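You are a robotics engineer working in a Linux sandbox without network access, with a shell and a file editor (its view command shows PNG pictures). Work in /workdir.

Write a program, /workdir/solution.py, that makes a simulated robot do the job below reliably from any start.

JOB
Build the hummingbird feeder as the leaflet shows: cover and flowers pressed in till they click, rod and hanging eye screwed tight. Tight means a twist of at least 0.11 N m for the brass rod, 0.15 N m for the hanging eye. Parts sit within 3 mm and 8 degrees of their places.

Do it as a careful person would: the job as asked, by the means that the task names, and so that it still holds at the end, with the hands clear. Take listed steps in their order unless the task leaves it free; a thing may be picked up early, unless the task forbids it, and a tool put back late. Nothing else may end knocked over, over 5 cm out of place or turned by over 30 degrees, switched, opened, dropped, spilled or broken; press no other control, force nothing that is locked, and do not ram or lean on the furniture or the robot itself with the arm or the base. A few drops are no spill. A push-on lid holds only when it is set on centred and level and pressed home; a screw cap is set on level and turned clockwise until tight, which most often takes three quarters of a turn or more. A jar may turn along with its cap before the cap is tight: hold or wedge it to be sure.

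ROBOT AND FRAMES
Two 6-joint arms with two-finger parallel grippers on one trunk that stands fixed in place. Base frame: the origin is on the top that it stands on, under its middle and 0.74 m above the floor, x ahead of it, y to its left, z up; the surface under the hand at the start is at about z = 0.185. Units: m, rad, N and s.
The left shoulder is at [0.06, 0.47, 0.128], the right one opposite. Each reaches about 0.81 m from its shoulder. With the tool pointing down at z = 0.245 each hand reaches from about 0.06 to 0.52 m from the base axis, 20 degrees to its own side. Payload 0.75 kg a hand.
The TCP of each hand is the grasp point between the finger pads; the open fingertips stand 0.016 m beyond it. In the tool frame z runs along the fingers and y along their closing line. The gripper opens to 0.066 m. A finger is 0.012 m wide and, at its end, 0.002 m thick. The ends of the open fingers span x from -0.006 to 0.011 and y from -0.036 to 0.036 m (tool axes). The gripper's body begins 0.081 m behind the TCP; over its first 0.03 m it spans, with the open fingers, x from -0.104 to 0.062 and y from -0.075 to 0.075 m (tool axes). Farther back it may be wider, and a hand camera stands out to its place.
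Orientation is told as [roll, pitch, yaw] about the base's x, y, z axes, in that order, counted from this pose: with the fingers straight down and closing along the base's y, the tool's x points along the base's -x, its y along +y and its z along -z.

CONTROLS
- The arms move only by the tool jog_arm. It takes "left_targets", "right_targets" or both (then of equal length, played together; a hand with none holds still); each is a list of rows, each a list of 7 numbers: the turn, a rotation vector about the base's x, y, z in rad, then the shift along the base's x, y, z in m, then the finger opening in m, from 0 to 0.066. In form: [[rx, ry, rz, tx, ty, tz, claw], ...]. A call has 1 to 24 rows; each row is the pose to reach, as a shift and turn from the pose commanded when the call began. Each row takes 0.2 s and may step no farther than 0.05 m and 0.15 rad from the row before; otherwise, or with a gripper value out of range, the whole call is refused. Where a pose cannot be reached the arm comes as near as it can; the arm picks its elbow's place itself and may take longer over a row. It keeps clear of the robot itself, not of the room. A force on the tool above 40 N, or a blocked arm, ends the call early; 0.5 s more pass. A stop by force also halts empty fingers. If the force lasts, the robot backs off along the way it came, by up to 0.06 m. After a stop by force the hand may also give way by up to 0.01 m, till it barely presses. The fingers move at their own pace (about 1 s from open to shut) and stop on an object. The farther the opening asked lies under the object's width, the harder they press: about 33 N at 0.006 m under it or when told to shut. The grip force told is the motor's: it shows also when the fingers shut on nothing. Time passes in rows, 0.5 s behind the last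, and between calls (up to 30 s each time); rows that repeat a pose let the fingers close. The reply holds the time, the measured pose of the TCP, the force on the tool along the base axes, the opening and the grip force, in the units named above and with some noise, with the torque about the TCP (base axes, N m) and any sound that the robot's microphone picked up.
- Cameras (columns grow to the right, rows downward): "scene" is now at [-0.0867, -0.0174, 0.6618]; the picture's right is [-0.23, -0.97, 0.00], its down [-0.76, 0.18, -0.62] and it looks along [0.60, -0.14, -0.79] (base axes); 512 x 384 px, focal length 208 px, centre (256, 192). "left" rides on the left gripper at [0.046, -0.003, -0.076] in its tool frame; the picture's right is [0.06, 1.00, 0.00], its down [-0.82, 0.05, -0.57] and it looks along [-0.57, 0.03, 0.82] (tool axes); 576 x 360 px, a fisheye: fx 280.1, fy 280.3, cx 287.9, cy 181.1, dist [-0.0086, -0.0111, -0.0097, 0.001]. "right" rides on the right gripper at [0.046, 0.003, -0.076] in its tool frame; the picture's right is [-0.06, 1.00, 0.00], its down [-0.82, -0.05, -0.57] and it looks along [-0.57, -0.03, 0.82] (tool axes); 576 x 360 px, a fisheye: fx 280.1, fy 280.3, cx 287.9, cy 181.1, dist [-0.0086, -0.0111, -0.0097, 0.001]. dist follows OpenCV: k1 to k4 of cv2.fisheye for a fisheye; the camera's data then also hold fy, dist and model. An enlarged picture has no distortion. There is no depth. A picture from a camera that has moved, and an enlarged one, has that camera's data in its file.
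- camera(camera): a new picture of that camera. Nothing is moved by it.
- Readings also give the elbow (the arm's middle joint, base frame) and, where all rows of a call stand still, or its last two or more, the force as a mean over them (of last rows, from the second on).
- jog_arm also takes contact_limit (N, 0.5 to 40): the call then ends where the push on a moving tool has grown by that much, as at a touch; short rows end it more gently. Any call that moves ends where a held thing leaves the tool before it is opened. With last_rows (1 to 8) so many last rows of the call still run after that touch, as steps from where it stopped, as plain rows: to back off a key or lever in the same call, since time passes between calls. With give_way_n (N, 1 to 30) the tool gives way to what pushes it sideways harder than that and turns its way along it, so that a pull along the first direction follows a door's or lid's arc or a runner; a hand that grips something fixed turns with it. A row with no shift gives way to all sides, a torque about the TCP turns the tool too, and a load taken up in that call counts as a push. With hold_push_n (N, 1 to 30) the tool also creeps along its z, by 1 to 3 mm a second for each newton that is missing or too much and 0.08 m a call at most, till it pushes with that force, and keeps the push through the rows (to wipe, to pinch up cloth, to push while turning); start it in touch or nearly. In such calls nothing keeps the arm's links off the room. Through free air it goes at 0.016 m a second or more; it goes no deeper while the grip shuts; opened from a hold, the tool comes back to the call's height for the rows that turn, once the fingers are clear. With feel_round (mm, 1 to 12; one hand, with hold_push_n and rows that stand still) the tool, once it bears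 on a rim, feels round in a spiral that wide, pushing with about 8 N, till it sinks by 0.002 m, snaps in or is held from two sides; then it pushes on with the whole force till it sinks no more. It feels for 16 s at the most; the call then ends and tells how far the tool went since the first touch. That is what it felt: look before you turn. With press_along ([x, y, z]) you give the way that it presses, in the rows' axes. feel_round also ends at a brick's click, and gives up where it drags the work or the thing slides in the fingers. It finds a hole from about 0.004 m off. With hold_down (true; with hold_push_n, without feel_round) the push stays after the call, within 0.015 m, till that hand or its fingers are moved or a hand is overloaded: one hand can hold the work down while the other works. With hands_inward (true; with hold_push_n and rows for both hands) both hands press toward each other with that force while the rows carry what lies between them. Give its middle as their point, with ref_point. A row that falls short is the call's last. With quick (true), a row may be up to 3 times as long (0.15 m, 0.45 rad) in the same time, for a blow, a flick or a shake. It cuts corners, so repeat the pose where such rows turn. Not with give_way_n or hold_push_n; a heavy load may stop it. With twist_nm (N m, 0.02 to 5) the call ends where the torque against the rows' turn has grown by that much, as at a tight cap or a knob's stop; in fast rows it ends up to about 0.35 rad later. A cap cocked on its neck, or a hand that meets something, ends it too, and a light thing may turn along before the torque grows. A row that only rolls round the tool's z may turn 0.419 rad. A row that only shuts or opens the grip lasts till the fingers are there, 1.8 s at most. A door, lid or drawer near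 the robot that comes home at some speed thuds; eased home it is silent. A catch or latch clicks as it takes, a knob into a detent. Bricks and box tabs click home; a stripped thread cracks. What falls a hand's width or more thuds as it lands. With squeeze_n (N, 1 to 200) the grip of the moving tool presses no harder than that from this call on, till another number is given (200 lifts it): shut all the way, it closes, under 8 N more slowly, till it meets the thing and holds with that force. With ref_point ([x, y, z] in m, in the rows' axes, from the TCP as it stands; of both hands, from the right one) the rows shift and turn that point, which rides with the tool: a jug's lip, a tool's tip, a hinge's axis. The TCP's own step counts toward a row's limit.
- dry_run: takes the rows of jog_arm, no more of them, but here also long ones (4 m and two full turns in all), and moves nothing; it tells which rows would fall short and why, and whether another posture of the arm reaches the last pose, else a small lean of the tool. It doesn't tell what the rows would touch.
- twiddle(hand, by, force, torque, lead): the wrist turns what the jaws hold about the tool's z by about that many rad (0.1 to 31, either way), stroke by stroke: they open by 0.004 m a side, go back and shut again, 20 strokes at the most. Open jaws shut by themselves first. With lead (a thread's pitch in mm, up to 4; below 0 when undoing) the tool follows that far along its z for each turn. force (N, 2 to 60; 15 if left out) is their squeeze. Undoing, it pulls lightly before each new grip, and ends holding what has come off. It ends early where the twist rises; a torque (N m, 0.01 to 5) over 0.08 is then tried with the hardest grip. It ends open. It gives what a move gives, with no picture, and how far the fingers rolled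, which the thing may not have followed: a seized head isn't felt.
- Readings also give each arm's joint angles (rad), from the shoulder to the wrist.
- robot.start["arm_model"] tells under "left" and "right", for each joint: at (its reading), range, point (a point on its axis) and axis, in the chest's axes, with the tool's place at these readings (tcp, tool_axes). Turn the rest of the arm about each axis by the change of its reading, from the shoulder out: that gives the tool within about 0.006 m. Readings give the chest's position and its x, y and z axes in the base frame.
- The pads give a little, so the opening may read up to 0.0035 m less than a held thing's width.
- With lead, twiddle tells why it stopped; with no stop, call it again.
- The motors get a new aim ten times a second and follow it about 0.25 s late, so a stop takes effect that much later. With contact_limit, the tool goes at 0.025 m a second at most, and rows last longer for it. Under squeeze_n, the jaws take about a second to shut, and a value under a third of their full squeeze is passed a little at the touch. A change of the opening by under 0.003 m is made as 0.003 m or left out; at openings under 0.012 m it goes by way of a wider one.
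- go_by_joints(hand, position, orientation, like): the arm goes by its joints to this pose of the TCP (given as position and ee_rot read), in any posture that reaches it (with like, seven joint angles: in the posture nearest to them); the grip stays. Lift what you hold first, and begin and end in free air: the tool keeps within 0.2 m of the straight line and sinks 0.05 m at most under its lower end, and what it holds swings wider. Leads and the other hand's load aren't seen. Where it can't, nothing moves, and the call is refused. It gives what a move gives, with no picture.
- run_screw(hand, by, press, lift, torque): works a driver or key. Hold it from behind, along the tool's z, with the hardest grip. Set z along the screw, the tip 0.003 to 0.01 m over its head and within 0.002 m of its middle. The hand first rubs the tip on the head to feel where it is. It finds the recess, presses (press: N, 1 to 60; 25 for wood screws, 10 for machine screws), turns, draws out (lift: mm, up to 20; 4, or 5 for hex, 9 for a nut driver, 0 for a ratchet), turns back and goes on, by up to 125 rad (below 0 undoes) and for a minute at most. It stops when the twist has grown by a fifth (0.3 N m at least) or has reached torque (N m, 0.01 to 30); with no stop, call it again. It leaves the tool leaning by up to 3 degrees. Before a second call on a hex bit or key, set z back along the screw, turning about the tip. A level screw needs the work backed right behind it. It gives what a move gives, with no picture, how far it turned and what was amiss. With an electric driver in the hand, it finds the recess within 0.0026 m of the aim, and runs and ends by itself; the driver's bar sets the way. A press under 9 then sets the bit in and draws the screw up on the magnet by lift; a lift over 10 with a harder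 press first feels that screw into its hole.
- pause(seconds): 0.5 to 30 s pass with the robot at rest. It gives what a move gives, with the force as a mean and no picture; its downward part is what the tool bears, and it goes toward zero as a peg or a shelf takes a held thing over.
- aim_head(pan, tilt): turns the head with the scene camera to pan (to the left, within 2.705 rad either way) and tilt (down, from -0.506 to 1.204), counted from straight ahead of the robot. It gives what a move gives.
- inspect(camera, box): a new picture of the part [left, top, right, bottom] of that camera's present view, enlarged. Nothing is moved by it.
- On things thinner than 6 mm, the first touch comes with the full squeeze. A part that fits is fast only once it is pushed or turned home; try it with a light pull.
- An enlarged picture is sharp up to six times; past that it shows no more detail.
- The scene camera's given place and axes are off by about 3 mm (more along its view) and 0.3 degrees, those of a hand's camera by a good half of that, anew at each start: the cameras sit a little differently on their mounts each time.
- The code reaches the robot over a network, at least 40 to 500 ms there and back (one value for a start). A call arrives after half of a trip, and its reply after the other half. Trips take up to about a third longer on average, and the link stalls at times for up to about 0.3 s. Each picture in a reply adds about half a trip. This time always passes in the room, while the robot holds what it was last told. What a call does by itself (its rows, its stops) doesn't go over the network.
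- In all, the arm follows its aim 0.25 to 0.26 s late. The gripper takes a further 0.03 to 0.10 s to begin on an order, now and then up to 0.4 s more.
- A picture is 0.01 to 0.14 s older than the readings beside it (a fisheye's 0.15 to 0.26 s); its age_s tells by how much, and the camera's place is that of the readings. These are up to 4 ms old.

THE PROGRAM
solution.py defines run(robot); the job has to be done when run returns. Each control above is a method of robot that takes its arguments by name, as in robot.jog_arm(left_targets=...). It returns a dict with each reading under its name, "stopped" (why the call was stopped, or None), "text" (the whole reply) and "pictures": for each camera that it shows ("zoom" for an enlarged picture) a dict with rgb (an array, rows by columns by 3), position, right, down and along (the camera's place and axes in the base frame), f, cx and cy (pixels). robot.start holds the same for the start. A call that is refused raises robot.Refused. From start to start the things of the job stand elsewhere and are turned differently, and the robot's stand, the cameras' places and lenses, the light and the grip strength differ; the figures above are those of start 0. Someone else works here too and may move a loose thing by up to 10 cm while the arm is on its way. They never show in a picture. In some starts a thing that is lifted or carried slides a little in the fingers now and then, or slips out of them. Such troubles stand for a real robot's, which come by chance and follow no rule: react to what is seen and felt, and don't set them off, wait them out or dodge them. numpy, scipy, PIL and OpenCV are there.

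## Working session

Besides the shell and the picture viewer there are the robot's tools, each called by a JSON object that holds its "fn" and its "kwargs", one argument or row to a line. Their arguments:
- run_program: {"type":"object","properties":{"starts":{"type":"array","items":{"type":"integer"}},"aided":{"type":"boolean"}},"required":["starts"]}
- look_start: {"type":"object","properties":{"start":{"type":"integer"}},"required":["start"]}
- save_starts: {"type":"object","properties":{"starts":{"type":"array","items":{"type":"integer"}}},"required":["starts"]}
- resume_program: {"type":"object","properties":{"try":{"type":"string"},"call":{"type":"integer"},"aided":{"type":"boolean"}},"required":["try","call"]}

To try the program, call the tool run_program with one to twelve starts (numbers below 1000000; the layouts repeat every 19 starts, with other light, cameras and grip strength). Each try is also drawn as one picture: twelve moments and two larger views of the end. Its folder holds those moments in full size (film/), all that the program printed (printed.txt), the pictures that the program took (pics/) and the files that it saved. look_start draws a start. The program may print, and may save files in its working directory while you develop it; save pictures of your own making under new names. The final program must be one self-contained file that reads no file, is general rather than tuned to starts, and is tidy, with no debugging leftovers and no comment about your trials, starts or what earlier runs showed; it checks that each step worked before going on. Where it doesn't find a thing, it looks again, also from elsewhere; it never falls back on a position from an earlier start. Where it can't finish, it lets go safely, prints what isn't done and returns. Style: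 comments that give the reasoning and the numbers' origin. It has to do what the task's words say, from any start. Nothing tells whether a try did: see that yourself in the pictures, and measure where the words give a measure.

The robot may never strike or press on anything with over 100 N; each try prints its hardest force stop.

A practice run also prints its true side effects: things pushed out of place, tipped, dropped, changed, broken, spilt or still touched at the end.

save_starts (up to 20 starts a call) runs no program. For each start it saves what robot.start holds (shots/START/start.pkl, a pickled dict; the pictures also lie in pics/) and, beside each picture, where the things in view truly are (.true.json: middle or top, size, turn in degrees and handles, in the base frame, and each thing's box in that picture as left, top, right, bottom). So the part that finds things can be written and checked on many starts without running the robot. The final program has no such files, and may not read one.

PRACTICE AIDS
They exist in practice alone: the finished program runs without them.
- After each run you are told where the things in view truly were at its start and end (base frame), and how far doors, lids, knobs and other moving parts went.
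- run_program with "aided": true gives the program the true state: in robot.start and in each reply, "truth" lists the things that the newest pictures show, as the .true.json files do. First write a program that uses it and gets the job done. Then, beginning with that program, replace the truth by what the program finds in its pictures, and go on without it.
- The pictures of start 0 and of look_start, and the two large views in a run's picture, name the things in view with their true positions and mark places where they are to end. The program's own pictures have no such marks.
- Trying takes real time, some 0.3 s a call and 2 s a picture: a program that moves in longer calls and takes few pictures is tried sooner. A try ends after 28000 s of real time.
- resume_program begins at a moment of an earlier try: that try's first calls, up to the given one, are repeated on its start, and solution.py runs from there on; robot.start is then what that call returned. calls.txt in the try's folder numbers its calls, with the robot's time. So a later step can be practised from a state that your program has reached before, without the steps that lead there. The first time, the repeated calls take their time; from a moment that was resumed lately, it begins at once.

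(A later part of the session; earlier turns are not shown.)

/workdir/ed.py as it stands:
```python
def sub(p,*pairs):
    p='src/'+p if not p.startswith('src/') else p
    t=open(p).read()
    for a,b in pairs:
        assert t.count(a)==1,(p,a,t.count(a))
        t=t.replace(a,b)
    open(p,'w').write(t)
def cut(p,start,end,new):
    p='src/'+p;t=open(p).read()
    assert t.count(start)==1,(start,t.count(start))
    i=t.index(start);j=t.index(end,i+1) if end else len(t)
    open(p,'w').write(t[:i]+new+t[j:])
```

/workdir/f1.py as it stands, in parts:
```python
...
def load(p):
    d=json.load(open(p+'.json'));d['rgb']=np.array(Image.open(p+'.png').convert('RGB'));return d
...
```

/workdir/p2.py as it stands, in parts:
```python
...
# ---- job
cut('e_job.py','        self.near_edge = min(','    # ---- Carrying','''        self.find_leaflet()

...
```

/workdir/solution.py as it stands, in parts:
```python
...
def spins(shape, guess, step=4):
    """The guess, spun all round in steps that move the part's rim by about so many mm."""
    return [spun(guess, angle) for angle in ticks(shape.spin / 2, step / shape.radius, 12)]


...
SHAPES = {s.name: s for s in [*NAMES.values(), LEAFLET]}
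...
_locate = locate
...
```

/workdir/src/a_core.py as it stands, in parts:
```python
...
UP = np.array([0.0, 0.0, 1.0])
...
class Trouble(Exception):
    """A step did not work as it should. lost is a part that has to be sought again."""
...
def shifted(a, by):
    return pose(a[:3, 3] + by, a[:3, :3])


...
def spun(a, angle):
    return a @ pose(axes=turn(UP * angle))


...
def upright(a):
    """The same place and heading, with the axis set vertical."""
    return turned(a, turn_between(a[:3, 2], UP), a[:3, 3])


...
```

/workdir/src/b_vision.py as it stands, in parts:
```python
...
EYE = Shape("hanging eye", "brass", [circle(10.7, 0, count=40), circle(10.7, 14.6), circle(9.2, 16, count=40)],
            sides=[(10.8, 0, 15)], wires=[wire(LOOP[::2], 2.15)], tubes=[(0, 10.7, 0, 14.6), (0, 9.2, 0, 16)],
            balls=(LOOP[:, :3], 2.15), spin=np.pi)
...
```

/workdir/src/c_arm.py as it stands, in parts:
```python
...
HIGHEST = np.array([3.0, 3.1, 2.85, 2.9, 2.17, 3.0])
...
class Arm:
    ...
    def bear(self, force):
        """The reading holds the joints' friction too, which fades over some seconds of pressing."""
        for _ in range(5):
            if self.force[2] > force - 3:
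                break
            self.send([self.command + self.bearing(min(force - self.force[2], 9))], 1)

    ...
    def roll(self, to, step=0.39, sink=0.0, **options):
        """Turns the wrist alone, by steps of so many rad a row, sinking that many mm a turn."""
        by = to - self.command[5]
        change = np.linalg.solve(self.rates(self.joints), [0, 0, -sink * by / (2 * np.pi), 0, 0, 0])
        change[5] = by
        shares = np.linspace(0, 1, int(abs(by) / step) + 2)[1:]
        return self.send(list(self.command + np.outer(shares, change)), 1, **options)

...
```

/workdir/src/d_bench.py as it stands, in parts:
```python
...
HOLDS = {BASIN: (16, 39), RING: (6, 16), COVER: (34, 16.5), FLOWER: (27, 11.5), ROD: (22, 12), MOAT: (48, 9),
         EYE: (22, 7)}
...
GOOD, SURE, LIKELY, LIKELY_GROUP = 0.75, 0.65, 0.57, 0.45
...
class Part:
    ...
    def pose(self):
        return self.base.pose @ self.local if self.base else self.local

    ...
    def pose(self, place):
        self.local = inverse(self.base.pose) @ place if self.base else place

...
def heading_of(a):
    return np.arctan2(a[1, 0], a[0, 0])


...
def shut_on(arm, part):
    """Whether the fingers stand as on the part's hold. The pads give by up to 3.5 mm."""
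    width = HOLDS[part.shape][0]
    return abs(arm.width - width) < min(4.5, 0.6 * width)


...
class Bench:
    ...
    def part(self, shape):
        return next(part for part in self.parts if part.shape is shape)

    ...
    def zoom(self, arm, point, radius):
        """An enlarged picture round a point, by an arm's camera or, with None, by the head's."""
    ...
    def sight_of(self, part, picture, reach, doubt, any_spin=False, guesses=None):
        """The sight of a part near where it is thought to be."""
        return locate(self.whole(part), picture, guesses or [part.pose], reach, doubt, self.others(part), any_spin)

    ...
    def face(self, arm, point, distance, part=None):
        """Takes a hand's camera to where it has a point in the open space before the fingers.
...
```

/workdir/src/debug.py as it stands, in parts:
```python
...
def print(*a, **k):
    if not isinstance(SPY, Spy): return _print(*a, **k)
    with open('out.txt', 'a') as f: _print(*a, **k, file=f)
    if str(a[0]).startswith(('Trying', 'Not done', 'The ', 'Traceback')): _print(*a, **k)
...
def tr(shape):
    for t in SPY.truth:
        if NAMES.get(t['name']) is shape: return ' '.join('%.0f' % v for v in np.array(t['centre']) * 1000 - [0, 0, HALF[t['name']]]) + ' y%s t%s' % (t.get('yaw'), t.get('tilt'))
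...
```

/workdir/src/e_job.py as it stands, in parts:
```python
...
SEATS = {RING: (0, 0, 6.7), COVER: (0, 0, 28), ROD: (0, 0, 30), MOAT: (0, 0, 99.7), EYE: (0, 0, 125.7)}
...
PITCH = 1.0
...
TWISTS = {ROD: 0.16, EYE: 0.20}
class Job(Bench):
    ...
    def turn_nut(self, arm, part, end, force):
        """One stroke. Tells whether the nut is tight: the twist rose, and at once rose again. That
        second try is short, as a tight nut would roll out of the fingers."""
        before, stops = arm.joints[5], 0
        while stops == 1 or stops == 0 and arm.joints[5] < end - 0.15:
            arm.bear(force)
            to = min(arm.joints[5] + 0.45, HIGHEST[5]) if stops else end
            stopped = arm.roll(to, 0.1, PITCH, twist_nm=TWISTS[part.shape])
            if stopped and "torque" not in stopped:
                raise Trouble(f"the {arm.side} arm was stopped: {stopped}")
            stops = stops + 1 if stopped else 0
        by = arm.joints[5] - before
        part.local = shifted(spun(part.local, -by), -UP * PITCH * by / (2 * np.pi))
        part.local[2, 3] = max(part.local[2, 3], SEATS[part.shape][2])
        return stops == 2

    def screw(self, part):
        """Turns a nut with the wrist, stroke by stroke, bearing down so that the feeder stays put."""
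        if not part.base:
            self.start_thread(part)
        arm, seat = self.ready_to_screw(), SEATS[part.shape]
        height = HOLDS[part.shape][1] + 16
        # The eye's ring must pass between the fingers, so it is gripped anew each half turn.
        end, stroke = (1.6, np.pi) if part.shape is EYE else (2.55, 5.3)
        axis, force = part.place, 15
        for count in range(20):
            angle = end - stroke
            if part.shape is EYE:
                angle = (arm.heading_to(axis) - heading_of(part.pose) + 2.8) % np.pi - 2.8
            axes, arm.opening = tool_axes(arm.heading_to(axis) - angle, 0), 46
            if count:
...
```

```bash
cd /workdir && cat > q1.py <<'EOF'
from ed import *
sub('e_job.py',
("""        while stops == 1 or stops == 0 and arm.joints[5] < end - 0.15:
            arm.bear(force)
""","""        while shut_on(arm, part) and (stops == 1 or stops == 0 and arm.joints[5] < end - 0.15):
            arm.bear(force)
"""),
("""        part.local[2, 3] = max(part.local[2, 3], SEATS[part.shape][2])
        return stops == 2
""","""        part.local[2, 3] = max(part.local[2, 3], SEATS[part.shape][2])
        if stops < 2 and not shut_on(arm, part):
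            raise Trouble(f"the {part.shape.name} has rolled out of the fingers")
        return stops == 2

    def find_spin(self, arm, part):
        \"\"\"After a slip the eye's ring stands otherwise than the fingers left it. Its place is kept,
        as the count of turns tells its height better than a picture does.\"\"\"
        self.face(arm, part.middle, 140)
        sight = self.sight_of(part, self.zoom(arm, part.middle, 60), 12, (10, 4, 0.02), any_spin=True)
        if sight.match > SURE:
            part.pose = pose(part.place, upright(sight.pose)[:3, :3])
"""),
("""        height = HOLDS[part.shape][1] + 16
        # The eye's ring must pass""","""        if self.attempt and part.shape is EYE:
            self.find_spin(arm, part)
        height = HOLDS[part.shape][1] + 16
        # The eye's ring must pass"""),
)
EOF
python3 q1.py; cat build.py; cat src/debug.py src/full.py src/drop.py src/dropA.py; ls runs/051_start147 | head -40; grep -h "roll" runs/051_start*/out.txt | grep -o " w [0-9.]*" | sort -k2 -n | uniq -c
```

```text
"""build.py [extra src names...] [state=path]"""
import sys,glob,base64
args=[a for a in sys.argv[1:] if '=' not in a and a!='stop'];st=[a[6:] for a in sys.argv[1:] if a.startswith('state=')]
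parts=sorted(glob.glob('src/[a-h]_*.py'))+['src/'+a+'.py' for a in args]
t=''.join(open(p).read() for p in parts)
if 'debug' in args: t+='\nSTATE=%r\n'%(base64.b64encode(open(st[0],'rb').read()) if st else None)
if 'debug' in args: t+='STOP_AT_TROUBLE=%r\n'%('stop' in sys.argv)
open('solution.py','w').write(t);exec(compile(t,'solution.py','exec'),{'__name__':'x'});print('built')


import pickle, os, sys, time, base64
np.set_printoptions(linewidth=200, suppress=True, precision=1)
NAMES = {'nectar basin': BASIN, 'perch ring': RING, 'ant moat cup': MOAT, 'feeder cover': COVER, 'flower port': FLOWER, 'brass rod': ROD, 'hanging eye': EYE}
HALF = {'nectar basin': 32.5, 'perch ring': 15, 'ant moat cup': 13, 'feeder cover': 15, 'flower port': 11.5, 'brass rod': 51.5, 'hanging eye': 24}
SHAPES = {s.name: s for s in [*NAMES.values(), LEAFLET]}
Shape.__reduce__ = lambda self: (shape_named, (self.name,))
def shape_named(name): return SHAPES[name]


class Spy:
    def __init__(self, robot):
        self.r, self.start, self.Refused, self.n, self.truth, self.log = robot, robot.start, robot.Refused, 0, [], []
    def __getattr__(self, name):
        def call(**k):
            self.n += 1
            r = getattr(self.r, name)(**k)
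            if 'truth' in r: self.truth = r['truth']
            self.log.append((self.n, name, k, {a: b for a, b in r.items() if a not in ('pictures',)}))
            extra = [l for l in r['text'].split('\n') if not l.startswith(('t:', 'left_', 'right_', 'chest', 'head pan', 'left joints', 'right joints', 'taken'))]
            extra = [l for l in extra if not l.startswith('stop')]
            if (extra and not r['pictures']) or r['stopped']: print(f'   [{self.n}] {name}', (r['stopped'] or '')[:80], extra or '')
            return r
        return call
    def tell(self, *names):
        for t in self.truth:
            if t['name'] in NAMES and (not names or NAMES[t['name']] in names):
                print('   true', t['name'], (np.array(t['centre']) * 1000 - [0, 0, HALF[t['name']]]), 'yaw', t.get('yaw'), 'tilt', t.get('tilt'))


SPY = None
def draw(sight, others=(), tag=''):
    pic = sight.picture; im = pic.rgb[..., ::-1].copy()
    p, u, n = pic.outline(sight.shape, sight.local, screens_in(pic, others)); ok = pic.holds(u); u, n = u[ok], n[ok]
    if len(u):
        for a, b in zip(u, pic.edge_offsets(u, n, 2)): cv2.circle(im, tuple((a * 16).astype(int)), 18, (0, 255, 0) if abs(b) < 1 else (255, 0, 0), -1, cv2.LINE_AA, 4)
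    im = np.ascontiguousarray(im[::-1, ::-1] if pic.arm else im)
    cv2.putText(im, f'{SPY.n} {sight.match:.2f} {sight.shown:.2f}', (5, 25), 0, 0.8, (255, 255, 255), 2)
    cv2.imwrite(f'fit_{SPY.n:03d}_{sight.shape.name.split()[-1]}{tag}.jpg', im)

_locate = locate
def locate(shape, picture, guesses, reach, doubt, *a, **k):
    s = _locate(shape, picture, guesses, reach, doubt, *a, **k); guess = guesses[0]
    if SPY and sys._getframe(1).f_code.co_name != 'scan':
        draw(s, a[0] if a else ()); sh, v = difference(guess, s.pose)
        print(f' [{SPY.n}] {sys._getframe(1).f_code.co_name} {shape.name} by {picture.arm.side if picture.arm else "head"} m{s.match:.2f} s{s.shown:.2f} at', s.pose[:3, 3], 'moved', sh, np.degrees(v))
        SPY.log.append((SPY.n, 'sight', shape.name, dict(jpg=cv2.imencode('.png', picture.rgb)[1], focal=picture.focal, centre=picture.centre, given=picture.given, camera=picture.pose, guess=guess, guesses=guesses, members=[(m.name, l) for m, l in getattr(shape, 'members', [])], pose=s.pose, reach=reach, doubt=doubt, side=picture.arm and picture.arm.side, screens=[(b.faces, m) for b, m in picture.screens], others=[(o.name, p) for o, p in (a[0] if a else ())], match=s.match)))
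    return s


def flat(o, seen):
    """State without classes, for a later resume."""
    if isinstance(o, Shape): return ('shape', o.name)
    if isinstance(o, Spy): return ('robot',)
    if isinstance(o, (Part, Arm, Bench)):
        if id(o) in seen: return ('ref', id(o))
        seen.add(id(o))
        return ('obj', id(o), type(o).__name__, {k: flat(v, seen) for k, v in vars(o).items()})
    if isinstance(o, (list, tuple)): return ('list', [flat(v, seen) for v in o])
    if isinstance(o, dict) and any(isinstance(k, (Part, Shape)) for k in o): return ('dict', [(flat(k, seen), flat(v, seen)) for k, v in o.items()])
    return ('raw', o)
def unflat(f, made):
    if f[0] == 'shape': return SHAPES[f[1]]
    if f[0] == 'robot': return SPY
    if f[0] == 'ref': return made[f[1]]
    if f[0] == 'obj':
        o = made[f[1]] = object.__new__(globals()[f[2]])
        if f[2] == 'Part': o.base = None
        for k, v in f[3].items(): setattr(o, k, unflat(v, made))
        if f[2] == 'Arm' and hasattr(o, 'sag'): o.command, o.bias = o.command + o.sag, np.zeros(6); del o.sag
        return o
    if f[0] == 'list': return [unflat(v, made) for v in f[1]]
    if f[0] == 'dict': return {unflat(k, made): unflat(v, made) for k, v in f[1]}
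    return f[1]
def small(start):
    return {'pictures': {k: {a: (np.zeros(np.shape(b), np.uint8) if a == 'rgb' else b) for a, b in v.items()} for k, v in start['pictures'].items()}}
def checkpoint(job, tag):
    import zlib
    head = job.head; job.head = small({'pictures': {'s': head}})['pictures']['s']
    open(f'state_{tag}.bin', 'wb').write(zlib.compress(pickle.dumps((SPY.n, small(SPY.start), flat(job, set())))))
    job.head = head
    print(f'== {tag} at call {SPY.n}')
def restore(robot):
    import zlib
    global SPY
    SPY = Spy(robot)
    if not STATE: return None
    SPY.n, SPY.start, f = pickle.loads(zlib.decompress(base64.b64decode(STATE)))
    return unflat(f, {})
_print = print
def print(*a, **k):
    if not isinstance(SPY, Spy): return _print(*a, **k)
    with open('out.txt', 'a') as f: _print(*a, **k, file=f)
    if str(a[0]).startswith(('Trying', 'Not done', 'The ', 'Traceback')): _print(*a, **k)
def run(robot):
    try:
        test(restore(robot))
    except KeyboardInterrupt as e:
        print(e)
    finally:
        pickle.dump(SPY.log, open('log.pkl', 'wb'))
def tr(shape):
    for t in SPY.truth:
        if NAMES.get(t['name']) is shape: return ' '.join('%.0f' % v for v in np.array(t['centre']) * 1000 - [0, 0, HALF[t['name']]]) + ' y%s t%s' % (t.get('yaw'), t.get('tilt'))
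def state(a, tag='', *shapes):
    print('  ', SPY.n, tag, a.tool[:3, 3], np.degrees(a.tool[:2, 2]), 'F', a.force.round(), 'Tz', round(a.reply[a.side + '_ft_torque'][2], 2), 'roll %.3f' % a.joints[5], 'w', round(a.width, 1), *('| %s' % tr(s) for s in shapes))

_steps = Job.steps
def steps(self):
    def wrap(i, name, step):
        def go():
            print('##', i, name, 'call', SPY.n, 't', max(a.reply['t'] for a in self.arms))
            try: step()
            except (Trouble, SPY.Refused): raise
            except Exception:
                import traceback; print(traceback.format_exc()); raise
            self.done += 1; checkpoint(self, str(i)); self.done -= 1
        return name, go
    return [wrap(i, *s) for i, s in enumerate(_steps(self))]
Job.steps = steps
def traced(cls, name):
    f = getattr(cls, name)
    def g(self, *a, **k):
        r = f(self, *a, **k)
        arm = self if cls is Arm else next(x for x in a if isinstance(x, Arm))
        sh = [arm.held.shape] if arm.held and arm.held.shape is not FLOWER else [ROD, EYE] if name == 'roll' else []
        if name != 'roll' or k: state(arm, name + ('' if r is None else '=%s' % str(r)[:12]) + ' ' + arm.side[0] + ' tilt%.0f' % np.degrees(np.arccos(-arm.tool[2, 2])), *sh, *([] if name == 'grasp' else [COVER if tr(COVER) and name == 'roll' else BASIN]))
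        return r
    setattr(cls, name, g)
for c, n in ((Job, 'grasp'), (Job, 'bring'), (Job, 'insert'), (Arm, 'press'), (Arm, 'roll'), (Arm, 'twist'), (Arm, 'aim'), (Job, 'caught')): traced(c, n)
def test(job):
    job = job or Job(SPY)
    job.attempt = 0
    job.work()
    job.finish()

_recover = Job.recover
def recover(self, lost):
    if STOP_AT_TROUBLE: raise KeyboardInterrupt('stop at trouble')
    print('!! recover', lost and lost.shape.name, 'call', SPY.n)
    try: _recover(self, lost)
    except (Trouble, SPY.Refused): raise
    except Exception:
        import traceback; print(traceback.format_exc()); raise
Job.recover = recover

# practice only: let go of parts in mid-carry, to test the recovery
DROPPED = set()
_travel = Bench.travel
def travel(self, arm, goal, speed=170.0):
    part = arm.held
    key = part and (part.shape.name + ('+' if any(o.base is part for o in self.parts) else ''), self.done if part.shape is FLOWER else 0)
    if not part or key in DROPPED or key[0] not in DROPS or sys._getframe(1).f_code.co_name == 'get_clear':
        return _travel(self, arm, goal, speed)
    DROPPED.add(key)
    share = DROPS[key[0]]
    share = share[(self.done - 4) % 3] if isinstance(share, tuple) else share
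    def follow(route, touching=False):
        del arm.follow
        arm.follow(route[:max(1, int(share * len(route)))])
        arm.opening = min(arm.width + 14, OPEN); arm.send([arm.command], 4); arm.shut()
        print('!! DROP', key, 'from', (arm.tool @ arm.grip)[:3, 3], 'call', SPY.n); SPY.tell(part.shape)
        raise Trouble('the held thing left the tool (test)')
    arm.follow = follow
    _travel(self, arm, goal, speed)
Bench.travel = travel
_search = Bench.search
def search(self, views, fallen=False):
    before = list(self.missing); t = time.process_time()
    _search(self, views, fallen)
    if before: print(' search', SPY.n, 'fallen' * fallen, [(p.shape.name, p.place.round(), round(lean_of(p.pose) / DEG)) for p in before if p not in self.missing], '%.0fs' % (time.process_time() - t))
Bench.search = search
DROPS = {'flower': (0.1, 0.5, 0.9), 'brass rod': 0.1, 'moat cup': 0.2, 'hanging eye': 0.2, 'cover+': 0.5}
calls.txt
film
film.png
fit_013_leaflet.jpg
fit_016_ring.jpg
fit_017_ring.jpg
fit_022_cover.jpg
fit_023_cover.jpg
fit_028_basin.jpg
fit_031_basin.jpg
fit_036_basin.jpg
fit_039_basin.jpg
fit_044_basin.jpg
fit_047_ring.jpg
fit_050_ring.jpg
fit_056_ring.jpg
fit_059_basin.jpg
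fit_059_ring.jpg
fit_065_ring.jpg
fit_068_basin.jpg
fit_068_ring.jpg
fit_073_basin.jpg
fit_074_basin.jpg
fit_075_ring.jpg
fit_078_cover.jpg
fit_081_cover.jpg
fit_090_cover.jpg
fit_093_cover.jpg
fit_094_ring.jpg
fit_101_cover.jpg
fit_112_cover.jpg
fit_115_cover.jpg
fit_123_cover.jpg
fit_126_cover.jpg
fit_131_cover.jpg
fit_134_cover.jpg
fit_137_flower.jpg
fit_140_flower.jpg
fit_146_flower.jpg
fit_149_cover.jpg
     75  w 0.0
      1  w 1.1
      4  w 4.2
      6  w 4.3
      8  w 4.4
      5  w 4.6
      1  w 5.0
      4  w 5.3
      4  w 5.7
      7  w 5.8
      8  w 5.9
      1  w 7.2
      1  w 7.6
      1  w 14.0
      1  w 14.8
      3  w 14.9
      2  w 15.0
      3  w 15.2
      7  w 19.4
      2  w 19.8
      3  w 20.2
      8  w 20.3
     15  w 20.4
     44  w 20.5
     13  w 20.6
     17  w 20.7
     63  w 20.8
     18  w 20.9
     45  w 21.0
    111  w 21.1
      3  w 21.2
      2  w 21.4
      2  w 21.5
      1  w 21.6
      4  w 21.7
      4  w 21.8
      4  w 22.1
      1  w 22.2
      2  w 22.3
      4  w 22.4
      1  w 23.8
      3  w 26.4
      6  w 26.7
      4  w 27.0
      4  w 27.1
     48  w 27.3
     81  w 27.4
     14  w 27.5
      3  w 31.7
      7  w 31.9
     23  w 32.0
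      3  w 32.1
      6  w 32.2
     18  w 32.3
      9  w 32.4
      4  w 32.5
     11  w 32.6
      4  w 32.7
      4  w 33.0
     13  w 33.1
      2  w 33.2
      5  w 37.7
     11  w 37.8
      2  w 37.9
     18  w 38.0
     13  w 38.1
      1  w 38.2
      5  w 42.5
      1  w 42.7
     10  w 42.8
     15  w 42.9
     24  w 43.0
      3  w 43.1
      4  w 43.5
     15  w 45.4
     13  w 45.5
     32  w 45.6
      4  w 45.7
     66  w 45.8
     46  w 45.9
     34  w 46.0
     48  w 46.1
     78  w 46.2
     32  w 46.4
     15  w 46.5
      4  w 46.6
      4  w 46.7
      8  w 46.8
      8  w 46.9
      1  w 49.4
      8  w 49.6
      2  w 49.7
     10  w 49.9
     28  w 50.0
      6  w 50.2
      1  w 50.3
      1  w 65.3
      2  w 65.5
      4  w 65.7
      1  w 65.8
      7  w 65.9
      4  w 66.0
```

```bash
cd /workdir; diff -r src src_048 | grep -c . ; grep -n "find_spin\|rolled out" src/e_job.py; grep -h " roll" runs/051_start*/out.txt | grep -E "^ +[0-9]+ roll" | grep -o " w [0-9.]*" | sort -k2 -n | uniq -c; ls runs/051_start147/*.bin; grep "== " runs/051_start147/out.txt
```

```text
58
374:            raise Trouble(f"the {part.shape.name} has rolled out of the fingers")
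377:    def find_spin(self, arm, part):
391:            self.find_spin(arm, part)
      1  w 0.0
      1  w 1.1
      1  w 7.6
      2  w 19.4
      2  w 19.8
      3  w 20.2
      3  w 20.3
     10  w 20.4
     29  w 20.5
     13  w 20.6
     17  w 20.7
     42  w 20.8
      9  w 20.9
     23  w 21.0
     61  w 21.1
      3  w 21.2
      1  w 23.8
runs/051_start147/state_0.bin
runs/051_start147/state_1.bin
runs/051_start147/state_10.bin
runs/051_start147/state_11.bin
runs/051_start147/state_2.bin
runs/051_start147/state_3.bin
runs/051_start147/state_4.bin
runs/051_start147/state_5.bin
runs/051_start147/state_6.bin
runs/051_start147/state_7.bin
runs/051_start147/state_8.bin
runs/051_start147/state_9.bin
== 0 at call 13
== 1 at call 23
== 2 at call 68
== 3 at call 109
== 4 at call 166
== 5 at call 205
== 6 at call 250
== 7 at call 336
== 8 at call 449
== 9 at call 478
== 10 at call 502
== 11 at call 660
```

```bash
cd /workdir && cat > src/t9.py <<'EOF'

# practice only: forget the eye's spin now and then, to test the recovery
COUNT = [0]
_turn_nut = Job.turn_nut
def turn_nut(self, arm, part, end, force):
    tight = _turn_nut(self, arm, part, end, force)
    COUNT[0] += 1
    if COUNT[0] in (2, 4) or tight and COUNT[0] < 100:
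        if tight: COUNT[0] = 100
        part.local = spun(part.local, 0.9)
        raise Trouble('the eye has rolled out of the fingers (test)')
    return tight
Job.turn_nut = turn_nut
_find_spin = Job.find_spin
def find_spin(self, arm, part):
    before = np.degrees(heading_of(part.pose))
    _find_spin(self, arm, part)
    print('spin', round(before), '->', round(np.degrees(heading_of(part.pose))), tr(EYE))
Job.find_spin = find_spin
EOF
python3 build.py debug full t9 state=runs/051_start147/state_10.bin
```

```text
built
```

{"fn": "resume_program", "kwargs": {
  "try": "051_start147",
  "call": 502,
  "aided": true
}}

```text
start 147: the program ran to its end; ended at 1222 s after 253 calls; force stops 0; side effects: none; picture: runs/052_start147/film.png
truly, at the start (base frame, m): nectar basin middle [0.518, -0.029, 0.033], turned -31.0 degrees; perch ring middle [0.435, -0.292, 0.02], turned 93.0 degrees; ant moat cup middle [0.596, -0.223, 0.018], turned 93.0 degrees; feeder cover middle [0.42, 0.258, 0.02], turned 90.0 degrees; flower port middle [0.58, 0.198, 0.019], turned 90.0 degrees; flower port middle [0.58, 0.258, 0.019], turned 90.0 degrees; flower port middle [0.523, 0.33, 0.017], turned -87.0 degrees; brass rod middle [0.604, -0.294, 0.057], turned 93.0 degrees; breakfast plate middle [0.255, -0.78, 0.196], turned 180.0 degrees; feeder leaflet middle [0.178, 0.063, 0.133], turned 88.0 degrees; blender speed dial middle [0.102, -0.8, 0.27], turned to 0.0 degrees (shut 0.0, open 120.0); berry bowl middle [0.295, -0.985, 0.208], turned 180.0 degrees; flower tray middle [0.46, 0.258, 0.009], turned 90.0 degrees; blender middle [0.01, -0.8, 0.26], turned 90.0 degrees
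truly, at the end (base frame, m): nectar basin middle [0.437, -0.282, 0.038], turned -126.0 degrees; perch ring middle [0.438, -0.281, 0.026], turned 5.0 degrees; ant moat cup middle [0.437, -0.281, 0.146], turned 27.0 degrees; feeder cover middle [0.437, -0.282, 0.048], turned -5.0 degrees; flower port middle [0.433, -0.33, 0.049], turned -45.0 degrees; flower port middle [0.481, -0.262, 0.049], turned -74.0 degrees; flower port middle [0.398, -0.254, 0.049], turned -146.0 degrees; brass rod middle [0.437, -0.282, 0.115], turned 39.0 degrees; hanging eye middle [0.437, -0.282, 0.183], turned -58.0 degrees; perch tray middle [0.486, -0.29, 0.007], turned 93.0 degrees; breakfast plate middle [0.255, -0.78, 0.196], turned 180.0 degrees; flower tray middle [0.46, 0.258, 0.009], turned 90.0 degrees
truly, parts that move: blender speed dial turns from 0 (shut) to 120 (open) degrees: 0 at the start, 0 to 0 on the way, 0 at the end
Trying to screw the eye tight: the eye has rolled out of the fingers (test).
Trying to screw the eye tight: the eye has rolled out of the fingers (test).
Trying to screw the eye tight: the eye has rolled out of the fingers (test).
Trying to screw the eye tight: the hanging eye has rolled out of the fingers.
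Trying to screw the eye tight: the hanging eye has rolled out of the fingers.
Trying to screw the eye tight: the hanging eye has rolled out of the fingers.
Trying to screw the eye tight: the hanging eye has rolled out of the fingers.
Trying to screw the eye tight: the hanging eye has rolled out of the fingers.
Not done: screw the eye tight.
```

```bash
cd /workdir && cat runs/052_start147/out.txt | grep -v " aim r" | cut -c1-210
```

```text
## 11 screw the eye tight call 502 t 793.5
 [505] sight_of cover by right m0.74 s0.87 at [ 435.8 -289.9   36.9] moved [7.  2.6 0.5] [-0.1 -0.3 -0.3]
   521 roll r tilt1 [ 432.9 -284.2  189.3] [-0.3  0.5] F [-4.  2. 10.] Tz 0.04 roll 1.592 w 19.8 | 434 -289 64 y103.0 t0 | 434 -289 162 y113.0 t0 | 434 -289 33 y59.0 t0
 [525] sight_of cover by right m0.74 s0.83 at [ 434.7 -292.2   36.9] moved [-1.1 -2.3 -0. ] [-0.2 -0.2 -0.1]
   531 roll r tilt1 [ 434.2 -285.7  185.7] [-0.4  0.5] F [-3.  1. 10.] Tz 0.03 roll 1.592 w 20.9 | 434 -289 64 y102.0 t0 | 434 -289 161 y-68.0 t0 | 434 -289 33 y58.0 t0
Trying to screw the eye tight: the eye has rolled out of the fingers (test).
!! recover None call 531
## 11 screw the eye tight call 538 t 860.7
 [541] sight_of hanging eye by right m0.71 s1.00 at [ 430.  -294.6  163.6] moved [-4.7 -2.4 -1.7] [ -0.5  -0.1 -50.2]
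spin 163 -> 113 434 -289 161 y-68.0 t0
 [545] sight_of cover by right m0.79 s0.82 at [ 435.8 -292.9   36.7] moved [ 1.1 -0.7 -0.2] [-0.3 -0.2 -0.2]
   555 roll r tilt1 [ 433.3 -285.9  185.5] [0.1 1.1] F [ 2.  4. 13.] Tz 0.07 roll 1.592 w 20.2 | 434 -290 64 y102.0 t0 | 434 -291 161 y112.0 t0 | 434 -290 33 y58.0 t0
 [559] sight_of cover by right m0.75 s0.83 at [ 435.4 -293.9   37.1] moved [-0.5 -1.   0.4] [-0.2 -0.3 -0.2]
   566 roll r tilt1 [ 433.9 -288.   185.6] [-0.1  0.7] F [0. 3. 8.] Tz 0.06 roll 1.591 w 20.9 | 434 -291 64 y102.0 t0 | 434 -291 161 y-66.0 t0 | 434 -291 33 y58.0 t0
Trying to screw the eye tight: the eye has rolled out of the fingers (test).
!! recover None call 566
## 11 screw the eye tight call 573 t 923.3
 [576] sight_of hanging eye by right m0.26 s1.00 at [ 419.  -294.9  169.2] moved [-16.4  -1.    4.8] [ -1.4   1.1 -68.8]
spin 163 -> 163 434 -291 160 y-66.0 t0
 [581] sight_of cover by right m0.80 s0.82 at [ 437.7 -292.6   36.9] moved [ 2.3  1.3 -0.2] [-0.2 -0.5  0.2]
   595 roll r tilt2 [ 434.4 -288.9  184. ] [-1.8  0.5] F [ 8.  7. 22.] Tz 0.03 roll 1.594 w 20.5 | 434 -292 64 y103.0 t0 | 434 -292 160 y64.0 t0 | 434 -292 33 y59.0 t0
 [599] sight_of cover by right m0.73 s0.84 at [ 434.8 -295.1   36.8] moved [-2.9 -2.6 -0. ] [-0.1 -0.4  0.4]
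   608 roll r tilt1 [ 432.5 -288.2  184.7] [-0.6  0.7] F [-2.  2. 10.] Tz 0.09 roll 1.591 w 20.5 | 433 -293 64 y103.0 t0 | 433 -293 159 y-115.0 t0 | 433 -292 33 y59.0 t0
 [612] sight_of cover by right m0.74 s0.83 at [ 434.1 -295.9   37. ] moved [-0.7 -0.8  0.2] [-0.  -0.4 -0.1]
   620 roll r tilt1 [ 433.4 -289.4  185. ] [-0.6  0.8] F [ 0.  3. 14.] Tz 0.04 roll 1.595 w 20.5 | 434 -293 64 y102.0 t0 | 434 -293 159 y66.0 t0 | 434 -293 33 y58.0 t0
 [624] sight_of cover by right m0.74 s0.83 at [ 434.6 -296.2   36.9] moved [ 0.5 -0.3 -0.1] [-0.1 -0.4 -0.1]
   [630] jog_arm stopped in row 10 (right hand): the torque grew by the amount asked; the command 
   630 roll=stopped in r r tilt1 [ 433.7 -294.   184.7] [-0.5 -0.2] F [-4. -2.  0.] Tz -0.18 roll -0.668 w 20.5 | 434 -293 64 y102.0 t0 | 434 -293 159 y19.0 t0 | 434 -293 33 y58.0 t0
   [634] jog_arm stopped in row 3 (right hand): the torque grew by the amount asked; the commande 
   634 roll=stopped in r r tilt1 [ 433.2 -294.5  183.4] [-0.8 -0.4] F [-4. -1.  0.] Tz -0.18 roll -0.578 w 20.5 | 434 -293 64 y102.0 t0 | 434 -292 159 y18.0 t0 | 434 -293 33 y58.0 t0
Trying to screw the eye tight: the eye has rolled out of the fingers (test).
!! recover None call 634
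## 11 screw the eye tight call 641 t 1038.2
 [644] sight_of hanging eye by right m0.45 s1.00 at [ 432.9 -295.5  164.1] moved [-1.7  0.7  1.5] [2.1 0.8 8.5]
spin -73 -> -73 434 -292 159 y19.0 t0
 [648] sight_of cover by right m0.81 s0.83 at [ 434.8 -295.3   36.5] moved [ 0.2  1.  -0.5] [-0.1 -0.4  0.4]
   [655] jog_arm stopped in row 11 (right hand): the torque grew by the amount asked; the command 
   655 roll=stopped in r r tilt2 [ 432.1 -297.2  181.5] [-1.6 -0.8] F [-4. -2. -1.] Tz -0.14 roll -0.480 w 15.8 | 437 -290 64 y94.0 t0 | 438 -290 159 y11.0 t0 | 437 -290 33 y50.0 t0
Trying to screw the eye tight: the hanging eye has rolled out of the fingers.
!! recover None call 655
## 11 screw the eye tight call 662 t 1070.5
 [665] sight_of hanging eye by right m0.79 s1.01 at [ 434. -286.  162.] moved [-0.8  9.2 -0.2] [ -0.2   0.4 -38.2]
spin -131 -> -169 437 -290 159 y11.0 t0
 [669] sight_of cover by right m0.78 s0.83 at [ 434.2 -289.8   36.6] moved [-0.6  5.4  0.2] [-0.  -0.2 -9.3]
   [676] jog_arm stopped in row 8 (right hand): the torque grew by the amount asked; the commande 
   676 roll=stopped in r r tilt0 [ 433.3 -288.5  183.4] [-0.1  0. ] F [-1. -2. -1.] Tz 0.01 roll 0.920 w 0.7 | 449 -296 64 y73.0 t0 | 449 -296 159 y-15.0 t0 | 449 -296 33 y29.0 t0
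Trying to screw the eye tight: the hanging eye has rolled out of the fingers.
!! recover None call 676
## 11 screw the eye tight call 683 t 1102.8
 [686] sight_of hanging eye by right m0.69 s0.93 at [ 440.8 -296.6  161.5] moved [ 6.6 -6.7 -0.8] [-0.2 -0.1 14.7]
spin 150 -> 165 448 -295 159 y-17.0 t0
 [691] sight_of cover by right m0.70 s0.93 at [ 452.6 -295.3   37.2] moved [18.4 -5.4  0.6] [  0.1  -0.6 -22.5]
   [702] jog_arm stopped in row 3 (right hand): the torque grew by the amount asked; the commande 
   702 roll=stopped in r r tilt0 [ 453.8 -296.6  185.8] [0. 0.] F [4. 1. 2.] Tz -0.14 roll -2.407 w 18.7 | 447 -295 64 y71.0 t0 | 447 -295 159 y-19.0 t0 | 447 -295 33 y27.0 t0
   705 roll r tilt1 [ 456.5 -302.4  185.5] [ 0.6 -0.9] F [ 6. -1. 14.] Tz 0.15 roll -1.992 w 5.0 | 444 -295 64 y71.0 t1 | 443 -295 160 y-18.0 t1 | 445 -294 34 y27.0 t1
Trying to screw the eye tight: the hanging eye has rolled out of the fingers.
!! recover None call 705
## 11 screw the eye tight call 712 t 1149.0
 [715] sight_of hanging eye by right m0.77 s1.00 at [ 436.5 -294.9  164.3] moved [-16.1   0.4   1.3] [-0.5  0.3  8.3]
spin 135 -> 144 440 -290 159 y-37.0 t0
 [719] sight_of cover by right m0.76 s0.84 at [ 443.5 -293.2   36.5] moved [-9.1  2.1 -0.7] [ -0.2  -0.4 -12.5]
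   [728] jog_arm stopped in row 5 (right hand): the torque grew by the amount asked; the commande 
   728 roll=stopped in r r tilt1 [ 446.2 -299.3  181.2] [ 0.1 -0.8] F [-2. -0. -0.] Tz 0.09 roll -1.729 w 14.8 | 439 -291 64 y58.0 t0 | 439 -291 159 y-38.0 t0 | 439 -291 33 y14.0 t0
Trying to screw the eye tight: the hanging eye has rolled out of the fingers.
!! recover None call 728
## 11 screw the eye tight call 735 t 1187.1
 [738] sight_of hanging eye by right m0.69 s0.99 at [ 432.6 -288.4  161.3] moved [-10.9   4.8  -1. ] [-0.3 -0.1 19.4]
spin 121 -> 141 439 -290 159 y-39.0 t0
 [743] sight_of cover by right m0.78 s0.83 at [ 442.2 -292.3   36.6] moved [-1.3  0.8  0.1] [-0.3 -0.4 -1.9]
   [748] jog_arm stopped in row 8 (right hand): the torque grew by the amount asked; the commande 
   748 roll=stopped in r r tilt0 [ 444.5 -294.7  184.9] [-0.  -0.3] F [-2.  2.  0.] Tz -0.01 roll -1.517 w 1.1 | 436 -281 64 y40.0 t0 | 436 -281 159 y-56.0 t0 | 436 -280 33 y-4.0 t0
Trying to screw the eye tight: the hanging eye has rolled out of the fingers.
Not done: screw the eye tight.
```

```bash
cd /workdir && cat sh.py; python3 sh.py 052 360 'fit_541_eye*' 'fit_576_eye*' 'fit_644_eye*' 'fit_665_eye*' 'fit_686_eye*' 'fit_715_eye*'; sed -n '/^def ticks/,$p' src/b_vision.py
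```

```text
"""sh.py run pattern... : contact sheet of fit pictures"""
import sys,glob,cv2,numpy as np
run=glob.glob(f'runs/{sys.argv[1]}*')[0];size=int(sys.argv[2]);fs=[]
for p in sys.argv[3:] or ['']:
    fs+=sorted(glob.glob(f'{run}/fit_{p}*.jpg')) or sorted(glob.glob(f'{run}/pics/{p}*.png')) or sorted(glob.glob(f'{run}/film/{p}*'))
ims=[cv2.imread(f) for f in fs];ims=[cv2.copyMakeBorder(i,0,max(0,i.shape[1]-i.shape[0]),0,0,0) for i in ims];ims=[cv2.resize(i,(size,size),interpolation=cv2.INTER_AREA) for i in ims]
n=min(len(ims),1800//size);ims+=[0*ims[0]]*(-len(ims)%n)
cv2.imwrite('tmp/a.png',np.vstack([np.hstack(ims[i:i+n]) for i in range(0,len(ims),n)]))
def ticks(span, step, most):
    """0, and to either side of it up to so many values, about a step apart, within the span."""
    count = min(int(span / step), most)
    return np.arange(-count, count + 1) * span / (count + 0.5)


def spins(shape, guess, step=4):
    """The guess, spun all round in steps that move the part's rim by about so many mm."""
    return [spun(guess, angle) for angle in ticks(shape.spin / 2, step / shape.radius, 12)]


def variations(shape, guess, heights, leans, twists=(0,)):
    middle = carry(guess, shape.middle)
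    return [shifted(turned(spun(guess, twist), guess[:3, :2] @ (x, y), middle), UP * height)
            for height, x, y, twist in itertools.product(heights, leans, leans, twists)]


def hunt(shape, picture, guesses, reach, others=(), keep=3):
    """Slides each guess over a level square of that reach, and gives the poses whose edges
    agree best with the picture's."""
    camera, screens, ranked = picture.pose, screens_in(picture, others), []
    scale = picture.focal / max(carry(inverse(camera), guesses[0][:3, 3])[2], 30)
    step = max(reach / 14, 2 / scale)
    field = picture.field(shape.colour, max(1.0, 0.6 * step * scale))
    steps = step * np.arange(-round(reach / step), round(reach / step) + 1)
    shifts = np.array([(x, y, 0) for x in steps for y in steps])
    for guess in guesses:
        points, _, normals = picture.outline(shape, inverse(camera) @ guess, screens)
        if len(points) < 12:
            continue
        pixels = picture.pixels(points + (shifts @ camera[:3, :3])[:, None])
        met = cv2.remap(field, pixels.astype(np.float32), None, cv2.INTER_LINEAR)
        scores = (met * doubled(normals)).sum((1, 2)) / (len(points) + 30)
        grid = scores.reshape(len(steps), -1).astype(np.float32)
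        peaks = np.flatnonzero(grid >= cv2.dilate(grid, np.ones((3, 3))))
        ranked += [(scores[i], shifted(guess, shifts[i])) for i in peaks[np.argsort(-scores[peaks])[:keep]]]
    return sorted(ranked, key=lambda entry: -entry[0])[:keep]


def locate(shape, picture, guesses, reach, doubt, others=(), any_spin=True):
    """The best sight of a part within reach of one of the guesses."""
    guess, rim = guesses[0], 1 / shape.size
    guesses = [varied for guess in guesses
               for varied in variations(shape, guess, ticks(doubt[1], 4, 2), ticks(doubt[2], 3 * rim, 2))]
    starts = [place for _, place in hunt(shape, picture, guesses, reach, others, keep=2)]
    if any_spin and shape.spin:
        starts = [best for place in starts for _, best in hunt(shape, picture, spins(shape, place), 3, others, 1)]
    # Glints on brass can lead a fit away from a start that is good already, hence the narrow ones.
    best = max((fit(shape, picture, place, doubt, others, widest) for place in [guess] + starts for widest in (12, 4)),
               key=lambda sight: sight.match)
    # A fit can catch on a neighbouring edge. A start some 2 mm further along may free it.
    while 0.25 < best.match < 0.85:
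        near = variations(shape, best.pose, ticks(min(doubt[1], 3), 2, 1), ticks(min(doubt[2], 3 * rim), rim, 1),
                          ticks(min(shape.spin, 3 / shape.radius), 1e-3, 1))
        before = best.match
        best = max([best] + [fit(shape, picture, place, doubt, others, 5)
                             for _, place in hunt(shape, picture, near, 3, others)], key=lambda sight: sight.match)
        if best.match < before + 0.03:
            break
    return best


def patches(picture):
    """Rays to the patches whose yellow is clearly fuller than the wood's: flowers and brass."""
    _, green, blue = picture.smooth.transpose(2, 0, 1) + 4
    fullness = (1 - blue / green) * (green > 25)
    mask = cv2.GaussianBlur(np.float32(fullness > np.percentile(fullness, 95) + 0.07), (0, 0), 2.5) > 0.3
    _, _, extents, middles = cv2.connectedComponentsWithStats(np.uint8(mask))
    return picture.rays(middles[1:][extents[1:, cv2.CC_STAT_AREA] > 80])


def scan(shape, picture, middle, reach, guesses, others, doubt=None):
    """Sights of a part within a square of the table, lying as one of the guesses does at the origin."""
    camera, found = picture.pose, []
    if shape.colour in ("yellow", "brass"):
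        heights = np.array([carry(guess, shape.middle)[2] for guess in guesses])
        for ray in patches(picture):
            spots = (camera[:3, 3] + np.outer(heights - camera[2, 3], ray / ray[2])) * (1, 1, 0)
            if ray[2] < 0 and abs(spots[0] - middle)[:2].max() < reach + 42:
                found += hunt(shape, picture, list(map(shifted, guesses, spots)), 6 + 0.4 * shape.size, keep=4)
    else:
        steps, ranked = 80 * np.arange(-(reach // 80), reach // 80 + 1), []
        for spot in itertools.product(middle[0] + steps, middle[1] + steps, [0]):
            if np.all(abs(picture.pixels(carry(inverse(camera), spot)) / picture.rgb.shape[1::-1] - 0.5) < 0.6):
                ranked += hunt(shape, picture, [shifted(guess, spot) for guess in guesses], 42, keep=2)
        for score, place in sorted(ranked, key=lambda entry: -entry[0]):
            if len(found) < 4 and all(norm(place[:3, 3] - other[:3, 3]) > 15 for _, other in found):
                found.append((score, place))
    return [locate(shape, picture, [place], 4, doubt or picture.doubt(place, 5), others) for _, place in found]Traceback (most recent call last):
  File "/workdir/sh.py", line 7, in <module>
    n=min(len(ims),1800//size);ims+=[0*ims[0]]*(-len(ims)%n)
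                                       ~~~^^^
IndexError: list index out of range
```

```bash
cd /workdir && python3 sh.py 052 400 541_eye 576_eye 644_eye 665_eye 686_eye 715_eye && echo ok
```

```text
ok
```

View /workdir/tmp/a.png

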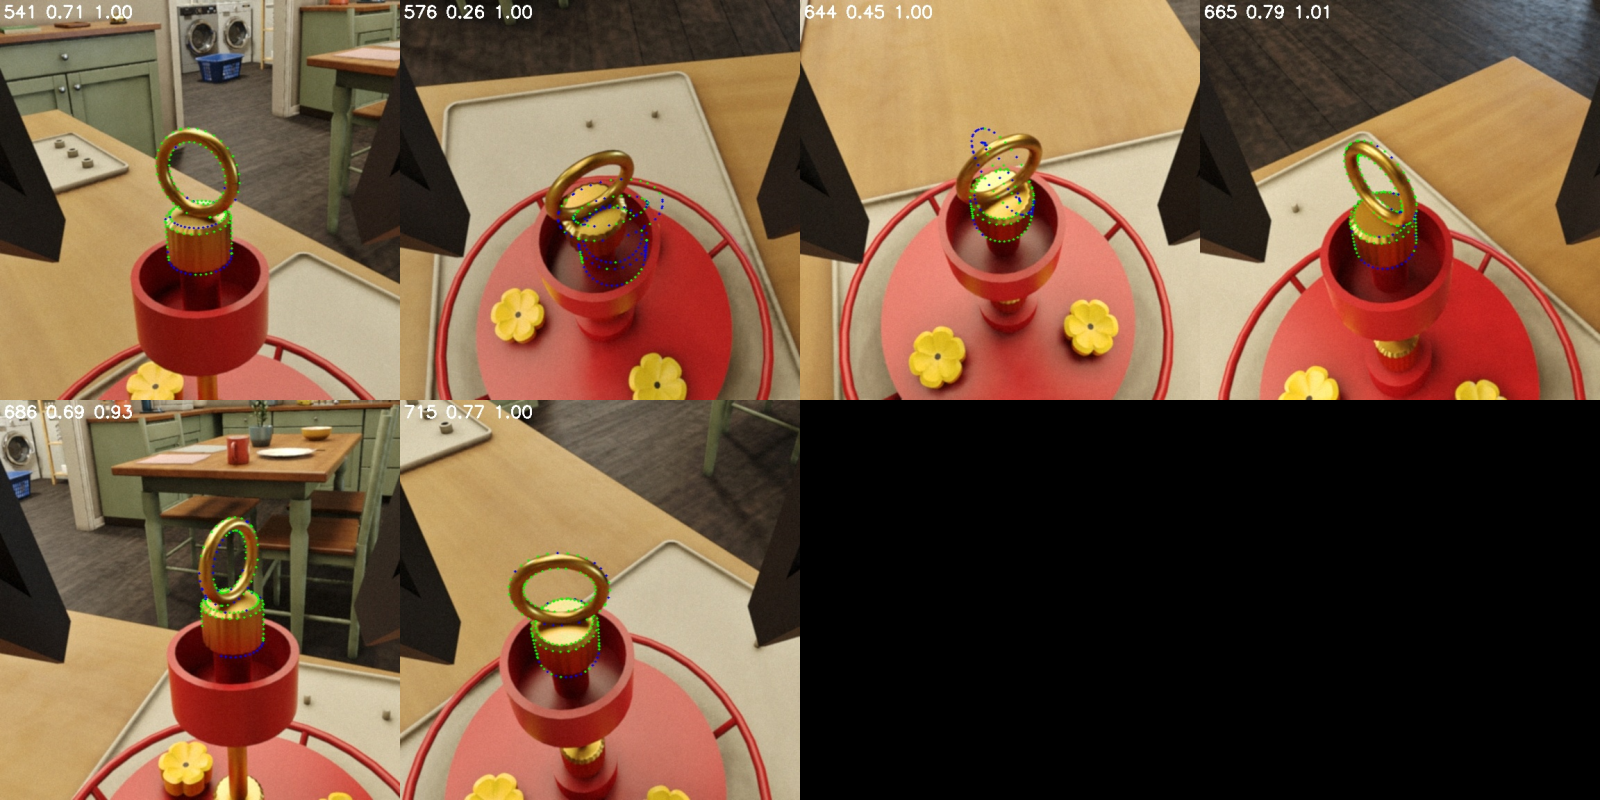

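```bash
cd /workdir && cat rp.py | head -40; sed -n '/^class Picture/,/def rays/p' src/b_vision.py
```

```text
"""replay helpers: job from a checkpoint, pictures from a run"""
from dev import *
import json,zlib,solution as S
def load(run,i):
    n,start,f=pickle.loads(zlib.decompress(open(f'runs/{run}/state_{i}.bin','rb').read()))
    class R: pass
    S.SPY=R();S.SPY.start=start;job=S.unflat(f,{});S.SPY=None
    return job
def calls(run):
    return {e[0]:e for e in pickle.load(open(f'runs/{run}/log.pkl','rb')) if e[1]!='sight'}
def picture(job,run,f,side):
    d=json.load(open(f[:-4]+'.json'));d['rgb']=cv2.imread(f)[...,::-1].copy()
    arm=job.arms[side=='right'] if side!='scene' else None;p=Picture(d,arm,[])
    if arm: p.screens=[(b,arm.mount) for b in gripper_blocks(66,1.5)[:2]]
    return p
class Picture:
    """An enlarged picture, which has no distortion."""

    def __init__(self, data, arm, screens):
        self.rgb, self.arm, self.screens = np.asarray(data["rgb"]), arm, screens
        self.focal, self.centre = data["f"], np.array([data["cx"], data["cy"]]) - 0.5
        self.smooth = cv2.GaussianBlur(self.rgb.astype(np.float32), (0, 0), 0.8)
        self.given = camera_pose(data)
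        self.fields = {}
        if arm:
            self.joints = arm.backward(self.given @ inverse(arm.mount))

    @property
    def tool(self):
        return self.arm.forward(self.joints + self.arm.offset)

    @property
    def pose(self):
        return self.tool @ self.arm.mount if self.arm else self.given

    def doubt(self, place, across):
        """How far a resting part may seem off its place: across, in height (mm), in lean (rad)."""
        lean = 0.005
        if self.arm:
            rates = self.arm.rates(self.joints)[3:5]
            lean += np.sqrt(np.trace(rates @ np.linalg.solve(self.arm.certainty, rates.T)))
        return across, 6 + 100 * lean, lean + 0.15 * (lean_of(place) > 0.1)

    def pixels(self, points):
        """Where points of the camera's frame show."""
        return self.focal * points[..., :2] / np.maximum(points[..., 2:], 1.0) + self.centre

    def rays(self, pixels):
```

```bash
cd /workdir && cat > q2.py <<'EOF'
import pickle,cv2,time,numpy as np
import solution as S
from solution import *
S.SPY=None
log=pickle.load(open('runs/052_start147/log.pkl','rb'))
class P(Picture):
    pose=None
for e in log:
    if e[1]=='sight' and e[2]=='hanging eye':
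        d=e[3];p=object.__new__(P);p.rgb=cv2.imdecode(d['jpg'],1);p.arm=None;p.focal=d['focal'];p.centre=d['centre']
        p.smooth=cv2.GaussianBlur(p.rgb.astype(np.float32),(0,0),0.8);p.given=p.pose=d['camera'];p.fields={}
        p.screens=[]
        others=[(S.SHAPES[n],q) for n,q in d['others']]
        out=[]
        for wrong in (0,0.9,1.6):
            g=spun(d['guess'],wrong);t=time.time()
            s=S._locate(EYE,p,spins(EYE,g),15,(10,4,0.02),others,False)
            out.append('%.2f y%4.0f (%.1fs)'%(s.match,np.degrees(heading_of(s.pose))%180,time.time()-t))
        print(e[0],'was %.2f'%d['match'],out)
EOF
python3 q2.py
```

```text
541 was 0.71 ['0.69 y 113 (0.7s)', '0.68 y 113 (0.6s)', '0.55 y 114 (0.5s)']
576 was 0.26 ['0.74 y 114 (0.6s)', '0.72 y 114 (0.5s)', '0.75 y 114 (0.6s)']
644 was 0.45 ['0.73 y  20 (0.6s)', '0.72 y  20 (0.6s)', '0.74 y  20 (0.6s)']
665 was 0.79 ['0.78 y  11 (0.6s)', '0.78 y  11 (0.5s)', '0.79 y  11 (0.5s)']
686 was 0.69 ['0.68 y 164 (0.6s)', '0.66 y 164 (0.6s)', '0.69 y 164 (0.5s)']
715 was 0.77 ['0.76 y 144 (0.7s)', '0.75 y 144 (0.5s)', '0.76 y 144 (0.7s)']
738 was 0.69 ['0.69 y 141 (0.6s)', '0.69 y 141 (0.5s)', '0.70 y 141 (0.6s)']
```

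```bash
cd /workdir && cat > q3.py <<'EOF'
from ed import *
cut('e_job.py','    def turn_nut(','    def screw(','''    def turn_nut(self, arm, part, end, force):
        """One stroke. Tells whether the nut is tight: the twist rose, and at once rose again or rolled
        the nut out of the fingers, which takes more still. That drags the feeder, so the second try is short."""
        stops = 0
        while stops == 1 or stops == 0 and arm.joints[5] < end - 0.15:
            arm.bear(force)
            before = arm.joints[5]
            to = min(before + 0.45, HIGHEST[5]) if stops else end
            stopped = arm.roll(to, 0.1, PITCH, twist_nm=TWISTS[part.shape]) or ""
            by = arm.joints[5] - before
            part.local = shifted(spun(part.local, -by), -UP * PITCH * by / (2 * np.pi))
            part.local[2, 3] = max(part.local[2, 3], SEATS[part.shape][2])
            rose = "torque" in stopped
            if not shut_on(arm, part):
                if rose or stops:
                    return True
                raise Trouble(f"the {part.shape.name} has left the fingers")
            if stopped and not rose:
                raise Trouble(f"the {arm.side} arm was stopped: {stopped}")
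            stops = stops + 1 if rose else 0
        return stops == 2

    def find_spin(self, arm, part):
        """After a slip the eye's ring may stand otherwise than the fingers left it. Its place is kept,
        as the count of turns tells its height better than a picture does."""
        self.face(arm, part.middle, 140)
        picture = self.zoom(arm, part.middle, 60)
        sight = self.sight_of(part, picture, 20, (10, 4, 0.02), guesses=spins(part.shape, part.pose))
        if sight.match > LIKELY:
            part.pose = pose(part.place, upright(sight.pose)[:3, :3])

''')
EOF
python3 q3.py && python3 build.py debug full t9 state=runs/051_start147/state_10.bin
```

```text
built
```

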